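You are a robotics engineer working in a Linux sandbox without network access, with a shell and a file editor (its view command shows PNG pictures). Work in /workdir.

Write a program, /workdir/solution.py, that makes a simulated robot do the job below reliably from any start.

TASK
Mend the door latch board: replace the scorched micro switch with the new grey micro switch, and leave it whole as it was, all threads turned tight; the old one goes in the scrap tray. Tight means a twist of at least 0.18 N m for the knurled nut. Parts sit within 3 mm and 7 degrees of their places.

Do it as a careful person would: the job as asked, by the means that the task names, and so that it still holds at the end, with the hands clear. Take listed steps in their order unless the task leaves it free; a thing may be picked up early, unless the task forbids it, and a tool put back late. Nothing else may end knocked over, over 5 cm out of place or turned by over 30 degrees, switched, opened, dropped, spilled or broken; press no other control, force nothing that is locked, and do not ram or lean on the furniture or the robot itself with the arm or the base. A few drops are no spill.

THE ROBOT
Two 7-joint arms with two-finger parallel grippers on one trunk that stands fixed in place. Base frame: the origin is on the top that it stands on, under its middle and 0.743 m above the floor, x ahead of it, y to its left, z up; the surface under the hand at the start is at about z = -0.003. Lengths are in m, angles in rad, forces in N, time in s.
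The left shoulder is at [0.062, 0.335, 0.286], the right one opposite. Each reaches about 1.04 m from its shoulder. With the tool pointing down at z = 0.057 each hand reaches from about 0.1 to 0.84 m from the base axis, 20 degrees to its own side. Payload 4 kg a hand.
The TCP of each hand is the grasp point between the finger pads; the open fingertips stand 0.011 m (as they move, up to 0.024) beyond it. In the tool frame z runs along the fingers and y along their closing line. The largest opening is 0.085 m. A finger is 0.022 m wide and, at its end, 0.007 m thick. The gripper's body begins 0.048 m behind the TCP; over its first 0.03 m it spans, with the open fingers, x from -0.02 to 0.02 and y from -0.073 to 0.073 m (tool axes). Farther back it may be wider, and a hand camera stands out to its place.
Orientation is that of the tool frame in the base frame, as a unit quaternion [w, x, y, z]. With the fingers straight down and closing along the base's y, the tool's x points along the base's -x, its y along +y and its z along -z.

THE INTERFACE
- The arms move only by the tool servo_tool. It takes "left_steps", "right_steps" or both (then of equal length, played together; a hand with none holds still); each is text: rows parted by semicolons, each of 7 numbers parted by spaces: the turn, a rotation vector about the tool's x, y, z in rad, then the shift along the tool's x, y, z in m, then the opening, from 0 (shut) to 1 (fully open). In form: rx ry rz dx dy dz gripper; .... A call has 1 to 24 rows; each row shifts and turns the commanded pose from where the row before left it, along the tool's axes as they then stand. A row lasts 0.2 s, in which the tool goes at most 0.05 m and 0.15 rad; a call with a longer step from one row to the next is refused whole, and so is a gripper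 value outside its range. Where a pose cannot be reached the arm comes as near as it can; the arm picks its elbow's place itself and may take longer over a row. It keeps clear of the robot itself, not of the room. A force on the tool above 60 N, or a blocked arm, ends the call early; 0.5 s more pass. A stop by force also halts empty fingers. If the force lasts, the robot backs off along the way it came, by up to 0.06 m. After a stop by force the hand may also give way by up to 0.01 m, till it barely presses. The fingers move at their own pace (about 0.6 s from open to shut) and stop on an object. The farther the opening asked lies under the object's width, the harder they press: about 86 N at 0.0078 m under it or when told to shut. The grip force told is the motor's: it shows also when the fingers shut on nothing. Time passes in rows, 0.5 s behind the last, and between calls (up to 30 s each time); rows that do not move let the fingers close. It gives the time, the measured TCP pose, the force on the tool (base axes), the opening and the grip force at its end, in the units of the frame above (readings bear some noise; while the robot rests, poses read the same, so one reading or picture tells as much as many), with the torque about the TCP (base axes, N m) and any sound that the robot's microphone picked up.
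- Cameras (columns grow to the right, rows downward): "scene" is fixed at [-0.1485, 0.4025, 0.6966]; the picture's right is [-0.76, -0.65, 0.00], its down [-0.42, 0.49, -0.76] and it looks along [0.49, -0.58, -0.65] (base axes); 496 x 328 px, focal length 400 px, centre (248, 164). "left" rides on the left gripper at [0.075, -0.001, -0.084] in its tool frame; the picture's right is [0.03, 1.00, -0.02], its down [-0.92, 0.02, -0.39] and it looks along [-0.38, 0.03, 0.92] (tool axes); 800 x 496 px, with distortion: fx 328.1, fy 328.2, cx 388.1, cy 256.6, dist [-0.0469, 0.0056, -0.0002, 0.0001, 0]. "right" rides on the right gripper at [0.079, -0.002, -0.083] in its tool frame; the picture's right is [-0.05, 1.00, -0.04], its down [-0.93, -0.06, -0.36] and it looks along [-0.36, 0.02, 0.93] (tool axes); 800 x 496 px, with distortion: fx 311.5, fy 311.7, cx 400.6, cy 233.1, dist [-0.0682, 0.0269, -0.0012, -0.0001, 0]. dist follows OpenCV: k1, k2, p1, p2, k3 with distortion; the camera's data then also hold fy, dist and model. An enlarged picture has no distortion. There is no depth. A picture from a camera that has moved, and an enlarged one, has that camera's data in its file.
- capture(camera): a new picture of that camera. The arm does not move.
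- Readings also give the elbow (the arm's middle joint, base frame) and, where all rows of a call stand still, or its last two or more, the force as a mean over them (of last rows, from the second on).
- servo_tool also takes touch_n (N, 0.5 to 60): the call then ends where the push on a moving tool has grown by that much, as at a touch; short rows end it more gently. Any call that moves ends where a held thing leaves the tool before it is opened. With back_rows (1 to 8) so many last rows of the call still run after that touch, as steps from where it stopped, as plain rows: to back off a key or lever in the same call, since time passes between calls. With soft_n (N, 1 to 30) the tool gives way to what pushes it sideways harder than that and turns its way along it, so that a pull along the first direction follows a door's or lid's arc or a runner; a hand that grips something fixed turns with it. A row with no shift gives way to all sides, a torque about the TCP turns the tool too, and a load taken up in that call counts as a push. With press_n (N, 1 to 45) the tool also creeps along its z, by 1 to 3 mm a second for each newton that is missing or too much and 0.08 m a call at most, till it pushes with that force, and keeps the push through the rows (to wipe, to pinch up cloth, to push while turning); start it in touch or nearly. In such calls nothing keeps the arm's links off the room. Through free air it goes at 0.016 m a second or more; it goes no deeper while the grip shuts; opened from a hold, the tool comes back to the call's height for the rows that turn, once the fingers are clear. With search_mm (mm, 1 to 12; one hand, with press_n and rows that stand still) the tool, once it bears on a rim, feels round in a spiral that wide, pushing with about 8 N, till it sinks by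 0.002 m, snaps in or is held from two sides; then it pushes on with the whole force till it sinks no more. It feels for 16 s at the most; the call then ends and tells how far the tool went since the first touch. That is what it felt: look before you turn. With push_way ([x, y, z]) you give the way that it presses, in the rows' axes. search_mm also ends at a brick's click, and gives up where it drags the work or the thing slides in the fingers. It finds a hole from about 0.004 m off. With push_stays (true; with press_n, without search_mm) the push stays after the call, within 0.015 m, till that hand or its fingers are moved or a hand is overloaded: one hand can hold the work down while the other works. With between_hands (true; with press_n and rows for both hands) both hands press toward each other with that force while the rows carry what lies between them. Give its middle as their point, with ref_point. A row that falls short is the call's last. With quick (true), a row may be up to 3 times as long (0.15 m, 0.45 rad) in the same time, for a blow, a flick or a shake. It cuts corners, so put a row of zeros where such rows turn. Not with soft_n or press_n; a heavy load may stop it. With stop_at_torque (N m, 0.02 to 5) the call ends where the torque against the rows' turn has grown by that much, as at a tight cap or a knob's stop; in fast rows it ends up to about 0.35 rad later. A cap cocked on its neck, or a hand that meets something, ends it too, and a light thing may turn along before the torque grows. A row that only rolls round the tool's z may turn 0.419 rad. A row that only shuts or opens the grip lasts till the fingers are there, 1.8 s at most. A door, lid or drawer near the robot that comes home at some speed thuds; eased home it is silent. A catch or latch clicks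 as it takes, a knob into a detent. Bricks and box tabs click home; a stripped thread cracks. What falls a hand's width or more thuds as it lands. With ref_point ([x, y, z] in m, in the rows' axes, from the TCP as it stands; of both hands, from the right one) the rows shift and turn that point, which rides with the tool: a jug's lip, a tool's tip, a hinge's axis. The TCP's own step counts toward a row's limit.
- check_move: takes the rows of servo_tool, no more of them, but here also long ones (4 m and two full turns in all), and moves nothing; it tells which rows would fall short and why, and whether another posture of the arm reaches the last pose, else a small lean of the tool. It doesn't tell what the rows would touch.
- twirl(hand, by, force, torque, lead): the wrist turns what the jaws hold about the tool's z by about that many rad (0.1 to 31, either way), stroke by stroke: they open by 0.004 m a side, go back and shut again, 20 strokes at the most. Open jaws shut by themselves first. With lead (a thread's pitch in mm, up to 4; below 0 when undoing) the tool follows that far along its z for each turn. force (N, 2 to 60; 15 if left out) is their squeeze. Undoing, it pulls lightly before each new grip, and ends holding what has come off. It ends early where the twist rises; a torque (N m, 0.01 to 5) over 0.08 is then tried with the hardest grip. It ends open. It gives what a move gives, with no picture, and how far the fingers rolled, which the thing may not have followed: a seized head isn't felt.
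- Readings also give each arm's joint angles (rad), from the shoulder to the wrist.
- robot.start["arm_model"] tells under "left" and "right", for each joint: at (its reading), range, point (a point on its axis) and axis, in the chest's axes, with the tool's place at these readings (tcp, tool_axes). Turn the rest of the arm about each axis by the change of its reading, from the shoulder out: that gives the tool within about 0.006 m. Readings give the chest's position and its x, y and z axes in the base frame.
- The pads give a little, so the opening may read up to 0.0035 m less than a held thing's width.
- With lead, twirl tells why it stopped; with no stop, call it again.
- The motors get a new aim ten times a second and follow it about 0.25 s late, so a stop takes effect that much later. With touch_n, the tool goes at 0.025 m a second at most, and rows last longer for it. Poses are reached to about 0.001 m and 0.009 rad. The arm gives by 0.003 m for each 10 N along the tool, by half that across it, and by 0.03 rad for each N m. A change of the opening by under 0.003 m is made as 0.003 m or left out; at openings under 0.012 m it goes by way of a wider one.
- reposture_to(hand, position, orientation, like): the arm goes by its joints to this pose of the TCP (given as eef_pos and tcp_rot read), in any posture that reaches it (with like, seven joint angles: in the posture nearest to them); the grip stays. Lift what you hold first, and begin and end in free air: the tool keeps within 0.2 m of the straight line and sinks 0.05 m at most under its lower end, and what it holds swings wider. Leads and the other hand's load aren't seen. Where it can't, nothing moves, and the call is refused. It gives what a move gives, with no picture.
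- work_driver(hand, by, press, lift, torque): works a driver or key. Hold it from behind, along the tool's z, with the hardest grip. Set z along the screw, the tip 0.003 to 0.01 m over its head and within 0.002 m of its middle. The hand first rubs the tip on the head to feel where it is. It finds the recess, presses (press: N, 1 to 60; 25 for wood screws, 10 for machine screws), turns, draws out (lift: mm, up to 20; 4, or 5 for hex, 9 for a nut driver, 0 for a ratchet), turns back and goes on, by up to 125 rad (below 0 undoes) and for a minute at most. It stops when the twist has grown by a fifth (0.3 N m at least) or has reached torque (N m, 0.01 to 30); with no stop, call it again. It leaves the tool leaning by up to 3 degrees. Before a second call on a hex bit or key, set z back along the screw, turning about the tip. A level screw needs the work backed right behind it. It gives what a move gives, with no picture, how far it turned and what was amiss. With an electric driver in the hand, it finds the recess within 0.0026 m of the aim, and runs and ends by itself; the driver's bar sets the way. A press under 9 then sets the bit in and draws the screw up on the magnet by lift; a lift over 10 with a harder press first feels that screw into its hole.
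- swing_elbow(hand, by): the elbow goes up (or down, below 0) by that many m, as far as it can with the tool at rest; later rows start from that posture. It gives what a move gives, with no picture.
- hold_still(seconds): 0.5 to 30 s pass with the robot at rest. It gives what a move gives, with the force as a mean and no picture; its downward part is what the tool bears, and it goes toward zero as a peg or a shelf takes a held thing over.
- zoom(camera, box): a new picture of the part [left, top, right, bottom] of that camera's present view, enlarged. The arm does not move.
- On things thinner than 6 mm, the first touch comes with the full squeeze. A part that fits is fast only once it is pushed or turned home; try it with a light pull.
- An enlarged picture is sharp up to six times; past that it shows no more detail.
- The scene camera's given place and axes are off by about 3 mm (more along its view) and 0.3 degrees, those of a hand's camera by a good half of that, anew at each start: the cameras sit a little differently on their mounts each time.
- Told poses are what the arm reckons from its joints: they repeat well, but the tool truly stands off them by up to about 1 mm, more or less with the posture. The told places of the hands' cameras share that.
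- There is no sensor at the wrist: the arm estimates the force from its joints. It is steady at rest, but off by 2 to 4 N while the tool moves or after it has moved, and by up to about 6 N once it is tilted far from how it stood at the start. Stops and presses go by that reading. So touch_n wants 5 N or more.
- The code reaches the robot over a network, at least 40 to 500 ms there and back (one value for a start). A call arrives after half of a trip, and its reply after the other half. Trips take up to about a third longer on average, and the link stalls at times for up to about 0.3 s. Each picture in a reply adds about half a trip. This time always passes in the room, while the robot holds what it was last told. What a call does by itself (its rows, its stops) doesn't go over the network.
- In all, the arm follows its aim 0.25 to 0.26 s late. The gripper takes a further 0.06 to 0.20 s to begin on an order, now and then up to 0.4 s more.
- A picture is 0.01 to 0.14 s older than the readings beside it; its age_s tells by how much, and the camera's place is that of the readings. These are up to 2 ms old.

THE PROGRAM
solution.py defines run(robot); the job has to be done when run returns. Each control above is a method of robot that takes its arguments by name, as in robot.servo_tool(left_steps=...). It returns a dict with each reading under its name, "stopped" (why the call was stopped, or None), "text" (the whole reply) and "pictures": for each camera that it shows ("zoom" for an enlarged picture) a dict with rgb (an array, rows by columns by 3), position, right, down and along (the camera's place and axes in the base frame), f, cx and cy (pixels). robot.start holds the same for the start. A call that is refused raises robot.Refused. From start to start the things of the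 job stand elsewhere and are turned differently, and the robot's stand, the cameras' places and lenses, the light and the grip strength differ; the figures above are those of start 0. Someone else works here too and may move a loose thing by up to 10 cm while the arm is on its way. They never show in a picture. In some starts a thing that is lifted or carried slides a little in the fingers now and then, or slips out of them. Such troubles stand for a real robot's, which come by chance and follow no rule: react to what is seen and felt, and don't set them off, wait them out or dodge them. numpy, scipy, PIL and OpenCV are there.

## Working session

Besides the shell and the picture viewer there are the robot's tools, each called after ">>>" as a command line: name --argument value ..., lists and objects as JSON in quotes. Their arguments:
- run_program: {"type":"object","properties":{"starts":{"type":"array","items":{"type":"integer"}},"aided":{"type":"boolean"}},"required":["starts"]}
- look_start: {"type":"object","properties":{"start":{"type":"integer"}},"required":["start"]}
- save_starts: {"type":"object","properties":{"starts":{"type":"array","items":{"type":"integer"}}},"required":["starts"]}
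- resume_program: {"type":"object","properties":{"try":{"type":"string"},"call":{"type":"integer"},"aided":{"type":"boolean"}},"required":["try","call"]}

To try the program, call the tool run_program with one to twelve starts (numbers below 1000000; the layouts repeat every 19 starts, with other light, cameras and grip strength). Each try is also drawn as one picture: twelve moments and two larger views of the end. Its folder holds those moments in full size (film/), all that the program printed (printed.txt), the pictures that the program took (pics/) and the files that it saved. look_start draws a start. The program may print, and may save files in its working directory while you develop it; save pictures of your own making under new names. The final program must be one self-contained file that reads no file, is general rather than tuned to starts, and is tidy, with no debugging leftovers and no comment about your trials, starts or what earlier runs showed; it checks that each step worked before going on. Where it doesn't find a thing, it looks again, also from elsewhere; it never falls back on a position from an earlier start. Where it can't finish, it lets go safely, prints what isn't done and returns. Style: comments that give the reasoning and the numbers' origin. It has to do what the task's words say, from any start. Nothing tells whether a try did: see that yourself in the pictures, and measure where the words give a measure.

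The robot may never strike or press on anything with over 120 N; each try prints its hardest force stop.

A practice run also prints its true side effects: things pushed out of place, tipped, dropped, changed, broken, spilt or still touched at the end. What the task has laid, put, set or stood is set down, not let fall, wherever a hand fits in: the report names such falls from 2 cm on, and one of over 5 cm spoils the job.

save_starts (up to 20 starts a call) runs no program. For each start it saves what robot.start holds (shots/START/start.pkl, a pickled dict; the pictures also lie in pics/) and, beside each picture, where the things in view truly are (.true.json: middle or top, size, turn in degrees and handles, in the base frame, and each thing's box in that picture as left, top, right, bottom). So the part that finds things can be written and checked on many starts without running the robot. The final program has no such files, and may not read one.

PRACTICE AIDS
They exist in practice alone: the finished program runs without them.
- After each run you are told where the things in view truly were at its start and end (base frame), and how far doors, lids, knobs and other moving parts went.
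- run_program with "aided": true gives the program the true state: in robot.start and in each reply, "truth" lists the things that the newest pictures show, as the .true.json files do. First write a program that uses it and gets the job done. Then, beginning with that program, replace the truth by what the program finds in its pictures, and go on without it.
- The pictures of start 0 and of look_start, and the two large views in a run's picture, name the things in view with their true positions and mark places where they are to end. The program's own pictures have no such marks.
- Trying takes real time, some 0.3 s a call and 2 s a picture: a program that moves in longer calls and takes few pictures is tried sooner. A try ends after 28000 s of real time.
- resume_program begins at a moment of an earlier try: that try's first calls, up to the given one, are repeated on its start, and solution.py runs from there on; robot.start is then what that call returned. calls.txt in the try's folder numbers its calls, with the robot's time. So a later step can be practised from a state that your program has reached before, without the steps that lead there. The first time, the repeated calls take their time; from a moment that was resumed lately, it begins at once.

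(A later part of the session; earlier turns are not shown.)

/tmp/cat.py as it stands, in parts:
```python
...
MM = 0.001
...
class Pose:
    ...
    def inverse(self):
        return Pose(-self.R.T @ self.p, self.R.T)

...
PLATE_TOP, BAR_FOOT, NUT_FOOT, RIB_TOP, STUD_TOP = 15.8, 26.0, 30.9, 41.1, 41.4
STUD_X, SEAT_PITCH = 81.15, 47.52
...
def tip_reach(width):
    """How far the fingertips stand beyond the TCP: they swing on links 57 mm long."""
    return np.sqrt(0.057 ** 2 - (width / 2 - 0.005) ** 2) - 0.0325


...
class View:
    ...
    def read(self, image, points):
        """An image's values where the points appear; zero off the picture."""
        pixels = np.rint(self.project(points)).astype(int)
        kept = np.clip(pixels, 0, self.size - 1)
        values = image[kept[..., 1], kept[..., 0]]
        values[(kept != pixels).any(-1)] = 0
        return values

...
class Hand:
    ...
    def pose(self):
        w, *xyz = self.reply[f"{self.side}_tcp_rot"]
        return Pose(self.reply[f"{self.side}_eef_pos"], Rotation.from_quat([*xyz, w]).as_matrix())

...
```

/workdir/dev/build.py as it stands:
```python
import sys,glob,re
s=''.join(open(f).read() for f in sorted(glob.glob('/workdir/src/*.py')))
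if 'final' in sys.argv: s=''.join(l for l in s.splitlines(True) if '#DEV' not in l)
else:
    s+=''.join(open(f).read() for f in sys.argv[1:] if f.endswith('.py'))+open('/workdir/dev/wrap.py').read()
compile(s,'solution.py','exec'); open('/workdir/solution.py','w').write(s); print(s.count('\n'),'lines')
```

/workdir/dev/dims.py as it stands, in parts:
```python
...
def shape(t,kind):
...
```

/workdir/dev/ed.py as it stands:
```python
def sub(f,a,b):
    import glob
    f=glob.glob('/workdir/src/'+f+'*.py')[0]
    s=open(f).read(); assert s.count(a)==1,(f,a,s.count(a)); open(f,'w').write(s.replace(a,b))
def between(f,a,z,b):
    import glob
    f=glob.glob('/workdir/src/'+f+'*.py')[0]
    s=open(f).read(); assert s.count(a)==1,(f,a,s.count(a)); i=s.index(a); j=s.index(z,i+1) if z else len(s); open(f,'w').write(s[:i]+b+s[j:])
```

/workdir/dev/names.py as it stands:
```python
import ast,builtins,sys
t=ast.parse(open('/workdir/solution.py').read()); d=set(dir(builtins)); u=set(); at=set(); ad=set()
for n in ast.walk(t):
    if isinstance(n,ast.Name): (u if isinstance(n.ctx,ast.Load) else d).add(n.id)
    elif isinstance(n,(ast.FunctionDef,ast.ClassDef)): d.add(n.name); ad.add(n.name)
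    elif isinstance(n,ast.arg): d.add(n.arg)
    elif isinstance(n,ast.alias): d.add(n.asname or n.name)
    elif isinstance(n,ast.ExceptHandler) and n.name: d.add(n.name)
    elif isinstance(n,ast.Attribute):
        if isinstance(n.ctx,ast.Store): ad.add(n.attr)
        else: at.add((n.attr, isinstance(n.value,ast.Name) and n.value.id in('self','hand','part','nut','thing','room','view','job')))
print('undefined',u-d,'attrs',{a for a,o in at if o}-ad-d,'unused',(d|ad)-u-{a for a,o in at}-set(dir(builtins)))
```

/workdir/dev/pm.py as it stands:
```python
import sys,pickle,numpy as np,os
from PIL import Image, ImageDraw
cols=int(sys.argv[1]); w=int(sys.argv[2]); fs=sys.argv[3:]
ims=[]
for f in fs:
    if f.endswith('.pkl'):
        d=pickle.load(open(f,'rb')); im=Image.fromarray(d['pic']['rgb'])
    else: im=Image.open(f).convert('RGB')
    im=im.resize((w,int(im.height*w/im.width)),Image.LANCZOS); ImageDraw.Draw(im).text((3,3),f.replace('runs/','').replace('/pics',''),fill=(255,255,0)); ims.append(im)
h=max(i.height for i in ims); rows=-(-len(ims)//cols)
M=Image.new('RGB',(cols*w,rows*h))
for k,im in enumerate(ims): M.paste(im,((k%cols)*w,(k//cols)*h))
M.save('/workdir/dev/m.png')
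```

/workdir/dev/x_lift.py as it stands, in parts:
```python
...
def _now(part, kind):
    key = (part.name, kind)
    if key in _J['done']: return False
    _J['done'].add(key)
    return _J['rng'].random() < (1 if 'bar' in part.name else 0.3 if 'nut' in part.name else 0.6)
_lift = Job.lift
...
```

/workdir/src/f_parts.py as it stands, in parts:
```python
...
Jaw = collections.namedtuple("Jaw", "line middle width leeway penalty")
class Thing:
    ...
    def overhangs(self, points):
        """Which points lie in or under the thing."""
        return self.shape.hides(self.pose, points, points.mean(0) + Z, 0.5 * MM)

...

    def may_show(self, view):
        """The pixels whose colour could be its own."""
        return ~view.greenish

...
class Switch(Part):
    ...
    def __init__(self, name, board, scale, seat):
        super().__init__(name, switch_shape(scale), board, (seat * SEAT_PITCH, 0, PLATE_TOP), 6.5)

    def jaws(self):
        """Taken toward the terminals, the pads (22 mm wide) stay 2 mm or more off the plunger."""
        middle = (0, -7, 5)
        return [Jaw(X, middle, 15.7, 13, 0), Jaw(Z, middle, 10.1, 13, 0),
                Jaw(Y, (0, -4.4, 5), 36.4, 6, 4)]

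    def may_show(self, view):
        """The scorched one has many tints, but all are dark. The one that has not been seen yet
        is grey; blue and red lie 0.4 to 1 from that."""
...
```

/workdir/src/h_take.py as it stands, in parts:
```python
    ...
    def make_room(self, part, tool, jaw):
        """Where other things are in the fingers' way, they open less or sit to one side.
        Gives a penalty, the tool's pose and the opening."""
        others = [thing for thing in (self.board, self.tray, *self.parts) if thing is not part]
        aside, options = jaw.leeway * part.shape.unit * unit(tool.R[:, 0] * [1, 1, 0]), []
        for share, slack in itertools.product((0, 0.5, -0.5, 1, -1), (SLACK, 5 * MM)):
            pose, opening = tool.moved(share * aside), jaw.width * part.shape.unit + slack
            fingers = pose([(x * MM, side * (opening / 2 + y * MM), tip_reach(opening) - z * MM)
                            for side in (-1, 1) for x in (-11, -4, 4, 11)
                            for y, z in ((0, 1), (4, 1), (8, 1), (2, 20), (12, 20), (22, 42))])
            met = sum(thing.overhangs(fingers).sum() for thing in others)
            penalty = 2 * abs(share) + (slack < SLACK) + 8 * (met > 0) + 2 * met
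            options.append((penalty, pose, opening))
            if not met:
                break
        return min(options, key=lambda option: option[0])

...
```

>>> run_program --starts '[216,212,210,213,217,211]' --aided true

```text
start 216: the program ran to its end; ended at 1156 s after 444 calls; force stops 0; side effects: none; picture: runs/030_start216/film.png
truly, at the start (base frame, m): cam lever middle [0.293, -0.122, 0.02], turned -48.0 degrees; cam lever middle [0.358, -0.194, 0.02], turned -48.0 degrees; red micro switch middle [0.25, -0.144, 0.019], turned -138.0 degrees; grey micro switch middle [0.45, -0.176, 0.003], turned 52.0 degrees; blue micro switch middle [0.317, -0.217, 0.019], turned -138.0 degrees; keeper bar middle [0.286, -0.176, 0.033], turned -48.0 degrees; knurled nut middle [0.229, -0.114, 0.038], turned -48.0 degrees; knurled nut middle [0.344, -0.239, 0.038], turned -48.0 degrees; scorched micro switch middle [0.284, -0.18, 0.019], turned -138.0 degrees; latch scrap top [0.155, 0.075, 0.001], turned -35.0 degrees; latch leaflet middle [0.55, -0.091, 0.127], turned -46.0 degrees
truly, at the end (base frame, m): keeper bar middle [0.286, -0.175, 0.033], turned -48.0 degrees; knurled nut middle [0.229, -0.114, 0.042], turned -21.0 degrees; knurled nut middle [0.344, -0.239, 0.043], turned -73.0 degrees; scorched micro switch middle [0.155, 0.073, 0.006], turned -95.0 degrees; latch scrap top [0.155, 0.075, 0.001], turned -35.0 degrees
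Setback: drop at lift keeper bar
Setback: drop at lower new switch
Setback: drop at lower keeper bar
The board is mended.

start 212: the program ran to its end; ended at 755 s after 465 calls; force stops 0; side effects: none; picture: runs/030_start212/film.png
truly, at the start (base frame, m): cam lever middle [0.303, -0.127, 0.015], turned -84.0 degrees; cam lever middle [0.313, -0.225, 0.015], turned -84.0 degrees; red micro switch middle [0.255, -0.119, 0.014], turned -174.0 degrees; grey micro switch middle [0.154, -0.155, -0.002], turned -150.0 degrees; blue micro switch middle [0.266, -0.219, 0.014], turned -174.0 degrees; keeper bar middle [0.265, -0.167, 0.028], turned -84.0 degrees; knurled nut middle [0.256, -0.082, 0.033], turned -84.0 degrees; knurled nut middle [0.274, -0.253, 0.034], turned 12.0 degrees; scorched micro switch middle [0.26, -0.169, 0.014], turned -174.0 degrees; latch scrap top [0.292, 0.098, -0.004], turned -84.0 degrees; cordless drill middle [0.483, -0.562, 0.103], turned 122.0 degrees; cleaner bottle middle [0.272, -0.449, 0.118], turned 102.0 degrees; latch leaflet middle [0.548, -0.096, 0.131], turned -77.0 degrees; switch carton middle [0.551, 0.274, 0.025], turned -78.0 degrees; scrap tray middle [0.292, 0.098, 0.006], turned -84.0 degrees
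truly, at the end (base frame, m): cam lever middle [0.303, -0.127, 0.015], turned -84.0 degrees; cam lever middle [0.313, -0.225, 0.015], turned -84.0 degrees; red micro switch middle [0.255, -0.119, 0.014], turned -175.0 degrees; grey micro switch middle [0.261, -0.169, 0.014], turned -174.0 degrees; blue micro switch middle [0.266, -0.219, 0.014], turned -174.0 degrees; keeper bar middle [0.266, -0.168, 0.028], turned -84.0 degrees; knurled nut middle [0.256, -0.082, 0.039], turned -18.0 degrees; knurled nut middle [0.274, -0.253, 0.039], turned 32.0 degrees; scorched micro switch middle [0.293, 0.098, 0.001], turned -174.0 degrees; latch scrap top [0.292, 0.098, -0.004], turned -84.0 degrees; latte mug middle [0.384, 0.366, 0.06], turned 143.0 degrees; scrap tray middle [0.292, 0.098, 0.006], turned -84.0 degrees
Setback: drop at lift keeper bar
Setback: drop at lower new switch
Setback: drop at lower keeper bar
Setback: drop at lower first nut
The board is mended.

start 210: the program ran to its end; ended at 1164 s after 507 calls; force stops 0; side effects: none; picture: runs/030_start210/film.png
truly, at the start (base frame, m): cam lever middle [0.264, -0.131, 0.017], turned -86.0 degrees; cam lever middle [0.269, -0.219, 0.017], turned -86.0 degrees; red micro switch middle [0.222, -0.122, 0.016], turned -176.0 degrees; grey micro switch middle [0.127, -0.244, 0.001], turned 37.0 degrees; blue micro switch middle [0.227, -0.212, 0.016], turned -176.0 degrees; keeper bar middle [0.228, -0.166, 0.029], turned -86.0 degrees; knurled nut middle [0.224, -0.089, 0.033], turned -86.0 degrees; knurled nut middle [0.233, -0.243, 0.033], turned -86.0 degrees; scorched micro switch middle [0.224, -0.167, 0.016], turned -176.0 degrees; latch scrap top [0.289, 0.103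, 0.0], turned -85.0 degrees; vinegar bottle middle [0.528, 0.131, 0.133], turned 111.0 degrees; latch leaflet middle [0.468, -0.263, 0.134], turned -97.0 degrees; bleach bottle middle [0.16, -0.512, 0.13], turned -116.0 degrees; switch carton middle [0.543, 0.265, 0.03], turned -24.0 degrees; scrap tray middle [0.289, 0.103, 0.01], turned -85.0 degrees
truly, at the end (base frame, m): cam lever middle [0.264, -0.131, 0.017], turned -86.0 degrees; cam lever middle [0.269, -0.219, 0.017], turned -86.0 degrees; red micro switch middle [0.222, -0.122, 0.016], turned -176.0 degrees; grey micro switch middle [0.225, -0.167, 0.016], turned -176.0 degrees; blue micro switch middle [0.227, -0.212, 0.016], turned -176.0 degrees; keeper bar middle [0.228, -0.166, 0.029], turned -87.0 degrees; knurled nut middle [0.224, -0.089, 0.038], turned -84.0 degrees; knurled nut middle [0.233, -0.243, 0.038], turned -83.0 degrees; scorched micro switch middle [0.291, 0.106, 0.005], turned -85.0 degrees; latch scrap top [0.289, 0.103, 0.0], turned -85.0 degrees; vinegar bottle middle [0.528, 0.131, 0.133], turned 111.0 degrees; pepper mill middle [0.313, 0.343, 0.086], turned 120.0 degrees; scrap tray middle [0.289, 0.103, 0.01], turned -85.0 degrees; switch carton middle [0.543, 0.265, 0.03], turned -24.0 degrees
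Setback: drop at lift keeper bar
Setback: the new switch does not go into its place
Setback: drop at lower keeper bar
Setback: drop at lower first nut
The board is mended.

start 213: the program ran to its end; ended at 1240 s after 706 calls; force stops 0; side effects: none; picture: runs/030_start213/film.png
truly, at the start (base frame, m): cam lever middle [0.405, -0.034, 0.013], turned 175.0 degrees; cam lever middle [0.313, -0.026, 0.013], turned 175.0 degrees; red micro switch middle [0.42, 0.009, 0.012], turned 85.0 degrees; grey micro switch middle [0.214, 0.072, -0.003], turned -83.0 degrees; blue micro switch middle [0.327, 0.017, 0.012], turned 85.0 degrees; keeper bar middle [0.374, 0.008, 0.025], turned 175.0 degrees; knurled nut middle [0.454, 0.002, 0.03], turned 175.0 degrees; knurled nut middle [0.294, 0.015, 0.03], turned 175.0 degrees; scorched micro switch middle [0.374, 0.013, 0.012], turned 85.0 degrees; latch scrap top [0.665, -0.075, -0.005], turned -179.0 degrees; latch leaflet middle [0.318, -0.18, 0.128], turned 175.0 degrees; scrap tray middle [0.665, -0.075, 0.005], turned -179.0 degrees
truly, at the end (base frame, m): cam lever middle [0.405, -0.034, 0.013], turned 176.0 degrees; cam lever middle [0.313, -0.026, 0.013], turned 177.0 degrees; red micro switch middle [0.42, 0.009, 0.012], turned 85.0 degrees; grey micro switch middle [0.374, 0.013, 0.012], turned 86.0 degrees; blue micro switch middle [0.327, 0.017, 0.012], turned 85.0 degrees; keeper bar middle [0.373, 0.008, 0.025], turned 175.0 degrees; knurled nut middle [0.454, 0.002, 0.034], turned -87.0 degrees; knurled nut middle [0.294, 0.015, 0.034], turned 112.0 degrees; scorched micro switch middle [0.665, -0.074, 0.0], turned 61.0 degrees; latch scrap top [0.665, -0.075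, -0.005], turned -179.0 degrees
Setback: drop at lift keeper bar
Setback: drop at lift scorched switch
Setback: drop at lower new switch
Setback: drop at lower keeper bar
Setback: the fingers missed the keeper bar
Setback: the fingers missed the keeper bar
The board is mended.

start 217: the program ran to its end; ended at 1140 s after 646 calls; force stops 0; side effects: none; picture: runs/030_start217/film.png
truly, at the start (base frame, m): cam lever middle [0.569, -0.042, 0.015], turned 177.0 degrees; cam lever middle [0.468, -0.036, 0.015], turned 177.0 degrees; red micro switch middle [0.585, 0.006, 0.014], turned 87.0 degrees; grey micro switch middle [0.292, 0.112, -0.003], turned -104.0 degrees; blue micro switch middle [0.482, 0.011, 0.014], turned 87.0 degrees; keeper bar middle [0.534, 0.003, 0.028], turned 177.0 degrees; knurled nut middle [0.623, -0.001, 0.034], turned 177.0 degrees; knurled nut middle [0.446, 0.008, 0.034], turned 46.0 degrees; scorched micro switch middle [0.534, 0.008, 0.014], turned 87.0 degrees; latch scrap top [0.777, -0.071, -0.005], turned -177.0 degrees; latch leaflet middle [0.436, -0.264, 0.125], turned -174.0 degrees
truly, at the end (base frame, m): cam lever middle [0.569, -0.042, 0.015], turned 177.0 degrees; cam lever middle [0.468, -0.036, 0.015], turned 177.0 degrees; red micro switch middle [0.585, 0.006, 0.014], turned 87.0 degrees; grey micro switch middle [0.538, 0.016, 0.014], turned 100.0 degrees; blue micro switch middle [0.482, 0.011, 0.014], turned 87.0 degrees; keeper bar middle [0.48, 0.14, 0.0], turned 147.0 degrees; knurled nut middle [0.701, 0.04, 0.0], turned -175.0 degrees; knurled nut middle [0.341, 0.02, 0.0], turned 70.0 degrees; scorched micro switch middle [0.778, -0.07, 0.001], turned -175.0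 degrees; latch scrap top [0.777, -0.068, -0.005], turned -177.0 degrees; scrap tray middle [0.777, -0.068, 0.005], turned -177.0 degrees; latch leaflet middle [0.436, -0.264, 0.125], turned -174.0 degrees
Setback: drop at lift second nut
Setback: drop at lift keeper bar
Setback: drop at lift scorched switch
Setback: drop at lower new switch
Setback: the new switch jammed or slipped as it was lifted
Setback: the new switch jammed or slipped as it was lifted
Setback: the new switch jammed or slipped as it was lifted
Setback: the new switch jammed or slipped as it was lifted
Setback: the new switch jammed or slipped as it was lifted
Setback: the new switch jammed or slipped as it was lifted
Setback: the new switch jammed or slipped as it was lifted
Setback: the new switch jammed or slipped as it was lifted
Not done: put in the new switch; see that all switches sit in their seats; put back the keeper bar; put on the first nut; put on the second nut; tighten the second nut; tighten the first nut; see that the old switch lies in the tray; take the hand away

start 211: the program ran to its end; ended at 1105 s after 503 calls; force stops 0; side effects: none; picture: runs/030_start211/film.png
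truly, at the start (base frame, m): cam lever middle [0.241, -0.104, 0.022], turned -49.0 degrees; cam lever middle [0.302, -0.175, 0.022], turned -49.0 degrees; red micro switch middle [0.199, -0.123, 0.021], turned -139.0 degrees; grey micro switch middle [0.237, 0.016, 0.005], turned 111.0 degrees; blue micro switch middle [0.262, -0.196, 0.021], turned -139.0 degrees; keeper bar middle [0.233, -0.156, 0.034], turned -49.0 degrees; knurled nut middle [0.18, -0.094, 0.04], turned 89.0 degrees; knurled nut middle [0.286, -0.218, 0.039], turned 128.0 degrees; scorched micro switch middle [0.231, -0.159, 0.021], turned -139.0 degrees; latch scrap top [0.113, 0.088, 0.004], turned -41.0 degrees; cordless drill middle [0.335, -0.425, 0.111], turned -74.0 degrees; travel mug middle [0.517, -0.343, 0.088], turned -105.0 degrees; latch leaflet middle [0.509, -0.024, 0.128], turned -38.0 degrees; bleach bottle middle [0.752, -0.304, 0.133], turned 164.0 degrees
truly, at the end (base frame, m): cam lever middle [0.241, -0.104, 0.022], turned -49.0 degrees; cam lever middle [0.302, -0.175, 0.022], turned -49.0 degrees; red micro switch middle [0.199, -0.123, 0.021], turned -139.0 degrees; grey micro switch middle [0.23, -0.16, 0.021], turned -140.0 degrees; blue micro switch middle [0.262, -0.196, 0.021], turned -139.0 degrees; keeper bar middle [0.232, -0.156, 0.034], turned -49.0 degrees; knurled nut middle [0.18, -0.094, 0.044], turned 122.0 degrees; knurled nut middle [0.286, -0.218, 0.044], turned -114.0 degrees; scorched micro switch middle [0.115, 0.087, 0.009], turned -12.0 degrees; latch scrap top [0.113, 0.088, 0.004], turned -41.0 degrees; latch leaflet middle [0.509, -0.024, 0.128], turned -38.0 degrees
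Setback: drop at lift keeper bar
Setback: drop at lift scorched switch
Setback: drop at lower keeper bar
The board is mended.
```

```bash
cd /workdir && f=runs/030_start217/log.txt; n=$(grep -n "jammed" $f | head -1 | cut -d: -f1); sed -n $((n-8)),$((n))p $f | cut -c1-230; grep -B1 jammed $f | grep servo | cut -c1-110; echo; f=runs/030_start210/log.txt; n=$(grep -n "does not go" $f | head -1 | cut -d: -f1); sed -n $((n-12)),$((n))p $f | cut -c1-175;  grep -h "lowered\|searched\|board near" runs/02[89]_start*/log.txt | grep -A2 "near new" | grep -v "near\|--" | tr -s ' ' | tr '\n' ' '; python3 dev/pm.py 3 500 $(ls runs/030_start217/o*sight_new* | sed -n '2p;$p') $(ls runs/030_start210/o*held_new* | sed -n 2p)
```

```text
    go_over 3 36 cost 1.293 gap [0.025 0.417] route gap [0.025 0.419] top 0.1068 [0.573 -0.573 0.066 2.177 0 -0]
439 t750 servo l 11 0.60  [541.5 19 66.2] F [-2 -0.2 -0.4] Tz -0.05 w 0.052 0.0 q3,7 [0.36 -1.94] el [0.3 0.11 0.55] 
    sight new switch score 0.95 [0.542 0.012 0.009] [0.25 0.81 0.04] ERR [0.7 -1.1 0.7] yaw 92.1/92.0 tilt 0.2/0
441 t751 servo l 2 0.34  [541.9 20.1 55.9] F [-2.4 -0.9 -0.4] Tz -0.08 w 0.0288 0.0 q3,7 [0.36 -1.93] el [0.3 0.11 0.55] 
442 t753 servo l 7 0.34 {'touch_n': 8} [541.8 20 36] F [-2.2 -0.3 0.2] Tz -0.12 w 0.0288 0.1 q3,7 [0.35 -1.92] el [0.31 0.1 0.54] 
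443 t759 servo l 2 0.00  [538.6 20 36.1] F [-7.1 0.5 1.9] Tz -0.14 w 0.02 55.8 q3,7 [0.35 -1.92] el [0.31 0.1 0.54] 
444 t760 servo l 4 0.00 {'touch_n': 20} [538.4 20 36.1] F [-3.4 -2.4 -19.7] Tz -0.06 w 0.02 56.1 q3,7 [0.35 -1.93] el [0.31 0.1 0.54] 
445 t761 servo l 1 0.00  [538.5 20 36.1] F [-8.8 1.2 -2.8] Tz -0.13 w 0.02 55.8 q3,7 [0.35 -1.92] el [0.31 0.1 0.54] 
    SETBACK Trouble('the new switch jammed or slipped as it was lifted') attempt><lambda>>fit_in>take>close_on>_lift2>lift
445 t761 servo l 1 0.00  [538.5 20 36.1] F [-8.8 1.2 -2.8] Tz -0.13 w 0.02 55.8 q3,7 [0.35 -1.92] el [0.31 0.1
467 t803 servo l 4 0.00 {'touch_n': 20} [538.4 20.6 35.7] F [-3.7 -0.5 -1.9] Tz -0.04 w 0.02 55.9 q3,7 [-0.42 
489 t844 servo l 4 0.00 {'touch_n': 20} [538.1 22.9 35.5] F [-6.4 1.1 -4] Tz 0.0 w 0.02 55.4 q3,7 [0.18 -1.77]
514 t895 servo l 4 0.00 {'touch_n': 20} [538.3 18.3 34.3] F [-5.3 -1 -5.3] Tz -0.23 w 0.02 55.8 q3,7 [0.53 -1.
537 t942 servo l 1 0.00  [538.3 18.9 35.8] F [-4.9 -1.1 -0.5] Tz 0.08 w 0.0196 56.0 q3,7 [-0.18 0.75] el [0.36
560 t986 servo l 4 0.00 {'touch_n': 20} [537.9 19.8 35.9] F [-3.7 0.2 -3.2] Tz -0.08 w 0.0196 55.4 q3,7 [-0.13
618 t1090 servo l 1 0.00  [538.1 18.8 36.5] F [-7.2 -1.3 -0.5] Tz -0.01 w 0.0196 56.1 q3,7 [0.36 -2.04] el [0.
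643 t1134 servo l 1 0.00  [538.2 18.3 36.2] F [-3.9 -1 -1.3] Tz -0.09 w 0.0196 55.7 q3,7 [-0 0.83] el [0.34 0.

    home cost 0
    go_over 0 1 cost 0.2863 gap [0.035 0.075] route gap [0.035 0.03] top 0.102 [0.52 -1.264 0.069 -1.817 0.196 -0.047]
301 t717 servo l 24 0.00  [192.1 -192.6 102.6] F [2.3 -1.6 -0.7] Tz 0.14 w 0.0148 45.6 q3,7 [0 0.41] el [0.12 0.06 0.61] 
302 t720 servo l 14 0.00  [217.1 -165.6 68.5] F [0.8 -1.2 1.1] Tz 0.3 w 0.0148 45.7 q3,7 [-0.22 1.34] el [0.16 0.06 0.59] 
    board near new switch score 0.74 [0.23 -0.166 -0.004] [1.24 -0.8 0.53] 
    held new switch score 0.90 [0.229 -0.165 0.042] [-0.04 0.02 0.11] [0 0 0] ERR [0.6 0.2 0.5] yaw -176.4/-176.0 tilt 0.2/0
305 t722 servo l 3 0.00  [218.8 -166.4 49.2] F [2 -1.5 0.2] Tz 0.32 w 0.0148 45.7 q3,7 [-0.21 1.32] el [0.16 0.05 0.58] 
306 t724 servo l 2 0.00  [218.8 -166.4 49.4] F [1.9 -1.4 0.5] Tz 0.32 w 0.0148 45.6 q3,7 [-0.21 1.32] el [0.16 0.05 0.58] 
307 t726 servo l 10 0.00 {'touch_n': 8} [217.8 -167.1 40.8] F [3.5 -1.9 1.2] Tz 0.3 w 0.0148 45.8 q3,7 [-0.2 1.3] el [0.16 0.04 0.58] ['TOUCH']
    lowered [-0.119 -0.634 2.835]
308 t739 servo l 3 0.00 {'press_n': 12, 'search_mm': 3} [217.1 -166.2 40.1] F [1.4 -2.1 0.9] Tz 0.25 w 0.0148 46.1 q3,7 [-0.2 1.28] el [0.15 0.04 0.58] ['the left tool went si
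    searched -0.7
    SETBACK Trouble('the new switch does not go into its place') attempt><lambda>>fit_in
 lowered [-0.071 -0.62 0.804]  lowered [0.169 -0.715 0.619]  lowered [-0.098 -0.426 0.273]  lowered [0.121 0.031 0.156]  lowered [0.18 -0.157 0.431]  lowered [0.16 -0.375 -0.302]  lowered [-0.163 -0.245 0.774]  lowered [-0.556 -0.254 0.655]  lowered [-0.005 -0.491 0.018]  lowered [-0.068 -0.22 0.651]  lowered [0.45 0.66 0.026]  lowered [-0.224 -0.341 -0.025]  lowered [-0.014 0.195 0.735]  lowered [0.372 0.083 0.7]  lowered [0.255 -0.428 0.331]  lowered [0.287 0.373 0.373]  lowered [-0.523 -0.159 0.742] 
```

View /workdir/dev/m.png

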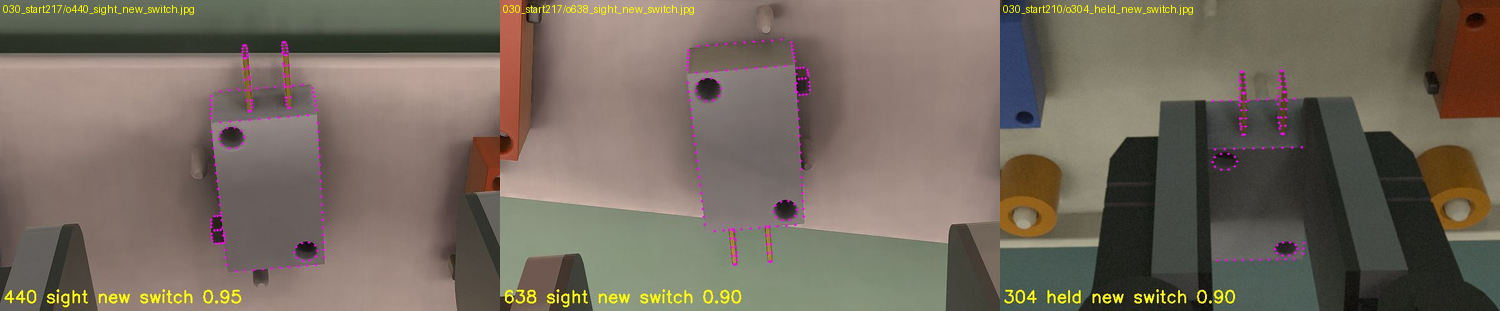

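```bash
cd /workdir && cat > /tmp/e6.py <<'E'
exec(open('/workdir/dev/ed.py').read())
between('f_parts','''        """Taken toward the terminals''','    def may_show','''        """Taken toward the terminals, the pads (22 mm wide) stay 2 mm or more off the plunger.
        Beside a pin it is taken by its uppermost 3 mm."""
        middle, uppermost = (0, -7, 5), (0, -7, 5 + 5.2 * self.pose.R[2, 2])
        return [Jaw(X, middle, 15.7, 11, 0), Jaw(Z, middle, 10.1, 11, 0),
                Jaw(X, uppermost, 15.7, 5, 3), Jaw(Y, (0, -4.4, 5), 36.4, 6, 4)]

''')
sub('f_parts','''(seat * SEAT_PITCH, 0, PLATE_TOP), 6.5)
''','''(seat * SEAT_PITCH, 0, PLATE_TOP), 6.5)
        self.pin_tips = self.pose(np.multiply([(5, -11, 6.5), (-5, 11, 6.5)], self.shape.unit))
''')
sub('h_take','''        aside, options = jaw.leeway''','''        pins = np.concatenate([switch.pin_tips for switch in self.switches])
        aside, options = jaw.leeway''')
sub('h_take','''            met = sum(thing.overhangs(fingers).sum() for thing in others)
''','''            x, y, z = np.abs(pose.inverse()(pins)).T - [[0], [opening / 2], [tip_reach(opening)]]
            swept = (x < 13 * MM) & (y > -slack / 2) & (y < 9 * MM) & (z < 0)
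            met = swept.sum() + sum(thing.overhangs(fingers).sum() for thing in others)
''')
E
python3 /tmp/e6.py && python3 dev/names.py; awk 'length>100 && !/#DEV/' src/*.py | head; sed -i "s/(1 if 'bar' in part.name else 0.3 if 'nut' in part.name else 0.6)/(0.3 if 'bar' in part.name else 0.6 if 'nut' in part.name else 1)/" dev/x_lift.py; python3 dev/build.py dev/x_lift.py
```

```text
undefined set() attrs set() unused {'__call__', 'n', '_', '__mul__', '__getattr__'}
2093 lines
```

>>> run_program --starts '[217,214,215,218,203]' --aided true

```text
start 217: the program ran to its end; ended at 2681 s after 1916 calls; force stops 0; side effects: none; picture: runs/031_start217/film.png
truly, at the start (base frame, m): cam lever middle [0.569, -0.042, 0.015], turned 177.0 degrees; cam lever middle [0.468, -0.036, 0.015], turned 177.0 degrees; red micro switch middle [0.585, 0.006, 0.014], turned 87.0 degrees; grey micro switch middle [0.292, 0.112, -0.003], turned -104.0 degrees; blue micro switch middle [0.482, 0.011, 0.014], turned 87.0 degrees; keeper bar middle [0.534, 0.003, 0.028], turned 177.0 degrees; knurled nut middle [0.623, -0.001, 0.034], turned 177.0 degrees; knurled nut middle [0.446, 0.008, 0.034], turned 46.0 degrees; scorched micro switch middle [0.534, 0.008, 0.014], turned 87.0 degrees; latch scrap top [0.777, -0.071, -0.005], turned -177.0 degrees; latch leaflet middle [0.436, -0.264, 0.125], turned -174.0 degrees
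truly, at the end (base frame, m): cam lever middle [0.569, -0.042, 0.015], turned 177.0 degrees; cam lever middle [0.468, -0.036, 0.015], turned 177.0 degrees; red micro switch middle [0.585, 0.006, 0.014], turned 87.0 degrees; grey micro switch middle [0.534, 0.008, 0.014], turned 87.0 degrees; blue micro switch middle [0.482, 0.011, 0.014], turned 87.0 degrees; keeper bar middle [0.534, 0.004, 0.028], turned 177.0 degrees; knurled nut middle [0.603, -0.019, 0.02], turned -109.0 degrees; knurled nut middle [0.36, 0.041, 0.0], turned -145.0 degrees; scorched micro switch middle [0.775, -0.071, 0.001], turned -27.0 degrees; latch scrap top [0.777, -0.071, -0.005], turned -177.0 degrees
Setback: drop at lift first nut
Setback: the first nut was not found
Setback: drop at lift second nut
Setback: drop at lift scorched switch
Setback: drop at lower new switch
Setback: drop at lower keeper bar
Setback: drop at lower first nut
Setback: the first nut was not found
Setback: the first nut was not found
Setback: the first nut was not found
Not done: put on the first nut; put on the second nut; tighten the second nut; tighten the first nut; see that the old switch lies in the tray; take the hand away

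start 214: the program ran to its end; ended at 1796 s after 977 calls; force stops 0; side effects: none; picture: runs/031_start214/film.png
truly, at the start (base frame, m): cam lever middle [0.203, -0.163, 0.023], turned -91.0 degrees; cam lever middle [0.201, -0.265, 0.023], turned -91.0 degrees; red micro switch middle [0.155, -0.149, 0.022], turned 179.0 degrees; grey micro switch middle [0.199, -0.387, 0.005], turned -170.0 degrees; blue micro switch middle [0.153, -0.253, 0.022], turned 179.0 degrees; keeper bar middle [0.159, -0.2, 0.036], turned -91.0 degrees; knurled nut middle [0.161, -0.111, 0.043], turned 132.0 degrees; knurled nut middle [0.157, -0.288, 0.042], turned -91.0 degrees; scorched micro switch middle [0.154, -0.201, 0.022], turned 179.0 degrees; latch scrap top [0.24, 0.075, 0.003], turned -85.0 degrees; travel mug middle [0.28, -0.564, 0.087], turned 166.0 degrees; latch leaflet middle [0.481, -0.226, 0.13], turned -96.0 degrees; scrap tray middle [0.24, 0.075, 0.012], turned -85.0 degrees; switch carton middle [0.54, 0.266, 0.036], turned -43.0 degrees
truly, at the end (base frame, m): cam lever middle [0.203, -0.163, 0.023], turned -91.0 degrees; cam lever middle [0.201, -0.264, 0.023], turned -89.0 degrees; red micro switch middle [0.155, -0.149, 0.022], turned 179.0 degrees; grey micro switch middle [0.154, -0.201, 0.022], turned 179.0 degrees; blue micro switch middle [0.152, -0.252, 0.022], turned 179.0 degrees; keeper bar middle [0.16, -0.199, 0.036], turned -91.0 degrees; knurled nut middle [0.161, -0.111, 0.047], turned -121.0 degrees; knurled nut middle [0.157, -0.288, 0.047], turned -55.0 degrees; scorched micro switch middle [0.243, 0.074, 0.009], turned 155.0 degrees; latch scrap top [0.24, 0.075, 0.003], turned -85.0 degrees
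Setback: drop at lift first nut
Setback: drop at lift second nut
Setback: drop at lift scorched switch
Setback: drop at lower new switch
Setback: the new switch does not go into its place
Setback: drop at lower second nut
The board is mended.

start 215: the program ran to its end; ended at 2497 s after 1543 calls; force stops 0; side effects: none; picture: runs/031_start215/film.png
truly, at the start (base frame, m): cam lever middle [0.223, -0.101, 0.018], turned -94.0 degrees; cam lever middle [0.217, -0.188, 0.018], turned -94.0 degrees; red micro switch middle [0.183, -0.086, 0.017], turned 176.0 degrees; grey micro switch middle [-0.016, -0.291, 0.002], turned 75.0 degrees; blue micro switch middle [0.176, -0.175, 0.017], turned 176.0 degrees; keeper bar middle [0.184, -0.13, 0.029], turned -94.0 degrees; knurled nut middle [0.189, -0.054, 0.034], turned -94.0 degrees; knurled nut middle [0.178, -0.206, 0.034], turned -94.0 degrees; scorched micro switch middle [0.179, -0.13, 0.017], turned 176.0 degrees; latch scrap top [0.274, 0.142, 0.001], turned -107.0 degrees; cordless drill middle [0.341, -0.518, 0.108], turned -52.0 degrees; latch leaflet middle [0.498, -0.139, 0.135], turned -88.0 degrees; scrap tray middle [0.274, 0.142, 0.01], turned -107.0 degrees
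truly, at the end (base frame, m): cam lever middle [0.217, -0.188, 0.018], turned -94.0 degrees; red micro switch middle [0.183, -0.086, 0.017], turned 176.0 degrees; grey micro switch middle [-0.016, -0.291, 0.002], turned 75.0 degrees; blue micro switch middle [0.176, -0.175, 0.017], turned 176.0 degrees; keeper bar middle [-0.039, -0.181, 0.004], turned -34.0 degrees; knurled nut middle [0.104, -0.174, 0.008], turned 63.0 degrees; scorched micro switch middle [0.18, -0.131, 0.017], turned 176.0 degrees; latch scrap top [0.274, 0.142, 0.001], turned -107.0 degrees; cleaner bottle middle [-0.129, -0.439, 0.123], turned 118.0 degrees
Setback: drop at lift second nut
Setback: stopped in row 2 (left hand): the held thing left the tool; the commanded pose is now the measured one
Setback: drop at lift scorched switch
Setback: the arm fell short of its aim
Setback: the scorched switch was not found
Setback: the arm fell short of its aim
Setback: the scorched switch was not found
Setback: the scorched switch was not found
Not done: put the scorched switch in the tray; put in the new switch; see that all switches sit in their seats; put back the keeper bar; put on the first nut; put on the second nut; tighten the second nut; tighten the first nut; see that the old switch lies in the tray; take the hand away

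start 218: the program ran to its end; ended at 1228 s after 754 calls; force stops 0; side effects: none; picture: runs/031_start218/film.png
truly, at the start (base frame, m): cam lever middle [0.265, -0.176, 0.02], turned -91.0 degrees; cam lever middle [0.263, -0.264, 0.02], turned -91.0 degrees; red micro switch middle [0.223, -0.163, 0.02], turned 179.0 degrees; grey micro switch middle [0.342, -0.176, 0.004], turned -151.0 degrees; blue micro switch middle [0.221, -0.253, 0.02], turned 179.0 degrees; keeper bar middle [0.226, -0.207, 0.032], turned -91.0 degrees; knurled nut middle [0.228, -0.13, 0.037], turned -145.0 degrees; knurled nut middle [0.224, -0.285, 0.037], turned -91.0 degrees; scorched micro switch middle [0.222, -0.208, 0.02], turned 179.0 degrees; latch scrap top [0.302, 0.051, 0.003], turned -87.0 degrees; latch leaflet middle [0.531, -0.112, 0.134], turned -100.0 degrees; cleaner bottle middle [0.511, -0.483, 0.125], turned 164.0 degrees; scrap tray middle [0.302, 0.051, 0.013], turned -87.0 degrees; switch carton middle [0.603, 0.253, 0.033], turned -102.0 degrees
truly, at the end (base frame, m): cam lever middle [0.265, -0.176, 0.02], turned -91.0 degrees; cam lever middle [0.263, -0.264, 0.02], turned -91.0 degrees; red micro switch middle [0.223, -0.163, 0.02], turned 179.0 degrees; grey micro switch middle [0.222, -0.208, 0.02], turned 178.0 degrees; keeper bar middle [0.226, -0.206, 0.032], turned -91.0 degrees; knurled nut middle [0.228, -0.13, 0.041], turned -35.0 degrees; knurled nut middle [0.224, -0.285, 0.041], turned 124.0 degrees; scorched micro switch middle [0.302, 0.052, 0.008], turned -87.0 degrees; latch scrap top [0.302, 0.051, 0.003], turned -87.0 degrees; scrap tray middle [0.302, 0.051, 0.013], turned -87.0 degrees
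Setback: drop at lift first nut
Setback: drop at lift second nut
Setback: drop at lift keeper bar
Setback: drop at lift scorched switch
Setback: drop at lower new switch
Setback: drop at lower second nut
The board is mended.

start 203: the program ran to its end; ended at 2348 s after 1469 calls; force stops 0; side effects: none; picture: runs/031_start203/film.png
truly, at the start (base frame, m): cam lever middle [0.287, 0.117, 0.022], turned -141.0 degrees; cam lever middle [0.214, 0.058, 0.022], turned -141.0 degrees; red micro switch middle [0.269, 0.16, 0.021], turned 129.0 degrees; grey micro switch middle [0.392, 0.138, 0.005], turned -90.0 degrees; blue micro switch middle [0.193, 0.099, 0.021], turned 129.0 degrees; keeper bar middle [0.235, 0.127, 0.034], turned -141.0 degrees; knurled nut middle [0.299, 0.179, 0.041], turned -60.0 degrees; knurled nut middle [0.171, 0.075, 0.039], turned -141.0 degrees; scorched micro switch middle [0.231, 0.13, 0.021], turned 129.0 degrees; latch scrap top [0.481, 0.232, 0.004], turned -139.0 degrees; cordless drill middle [0.513, 0.539, 0.111], turned 180.0 degrees; latch leaflet middle [0.408, -0.076, 0.132], turned -141.0 degrees; scrap tray middle [0.481, 0.232, 0.013], turned -139.0 degrees
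truly, at the end (base frame, m): cam lever middle [0.287, 0.117, 0.022], turned -141.0 degrees; cam lever middle [0.214, 0.058, 0.022], turned -139.0 degrees; red micro switch middle [0.269, 0.16, 0.021], turned 129.0 degrees; grey micro switch middle [0.231, 0.129, 0.021], turned 129.0 degrees; blue micro switch middle [0.193, 0.099, 0.021], turned 129.0 degrees; keeper bar middle [0.235, 0.126, 0.034], turned -141.0 degrees; knurled nut middle [0.299, 0.179, 0.045], turned -107.0 degrees; knurled nut middle [0.212, 0.05, 0.032], turned -151.0 degrees; scorched micro switch middle [0.481, 0.233, 0.009], turned -49.0 degrees; latch scrap top [0.481, 0.232, 0.004], turned -139.0 degrees; latch leaflet middle [0.408, -0.076, 0.132], turned -141.0 degrees
Setback: drop at lift first nut
Setback: drop at lift scorched switch
Setback: drop at lower new switch
Setback: drop at lower second nut
Setback: the second nut was not found
Setback: the second nut was not found
Setback: the second nut was not found
Not done: put on the second nut; tighten the second nut; tighten the first nut; see that the old switch lies in the tray; take the hand away
```

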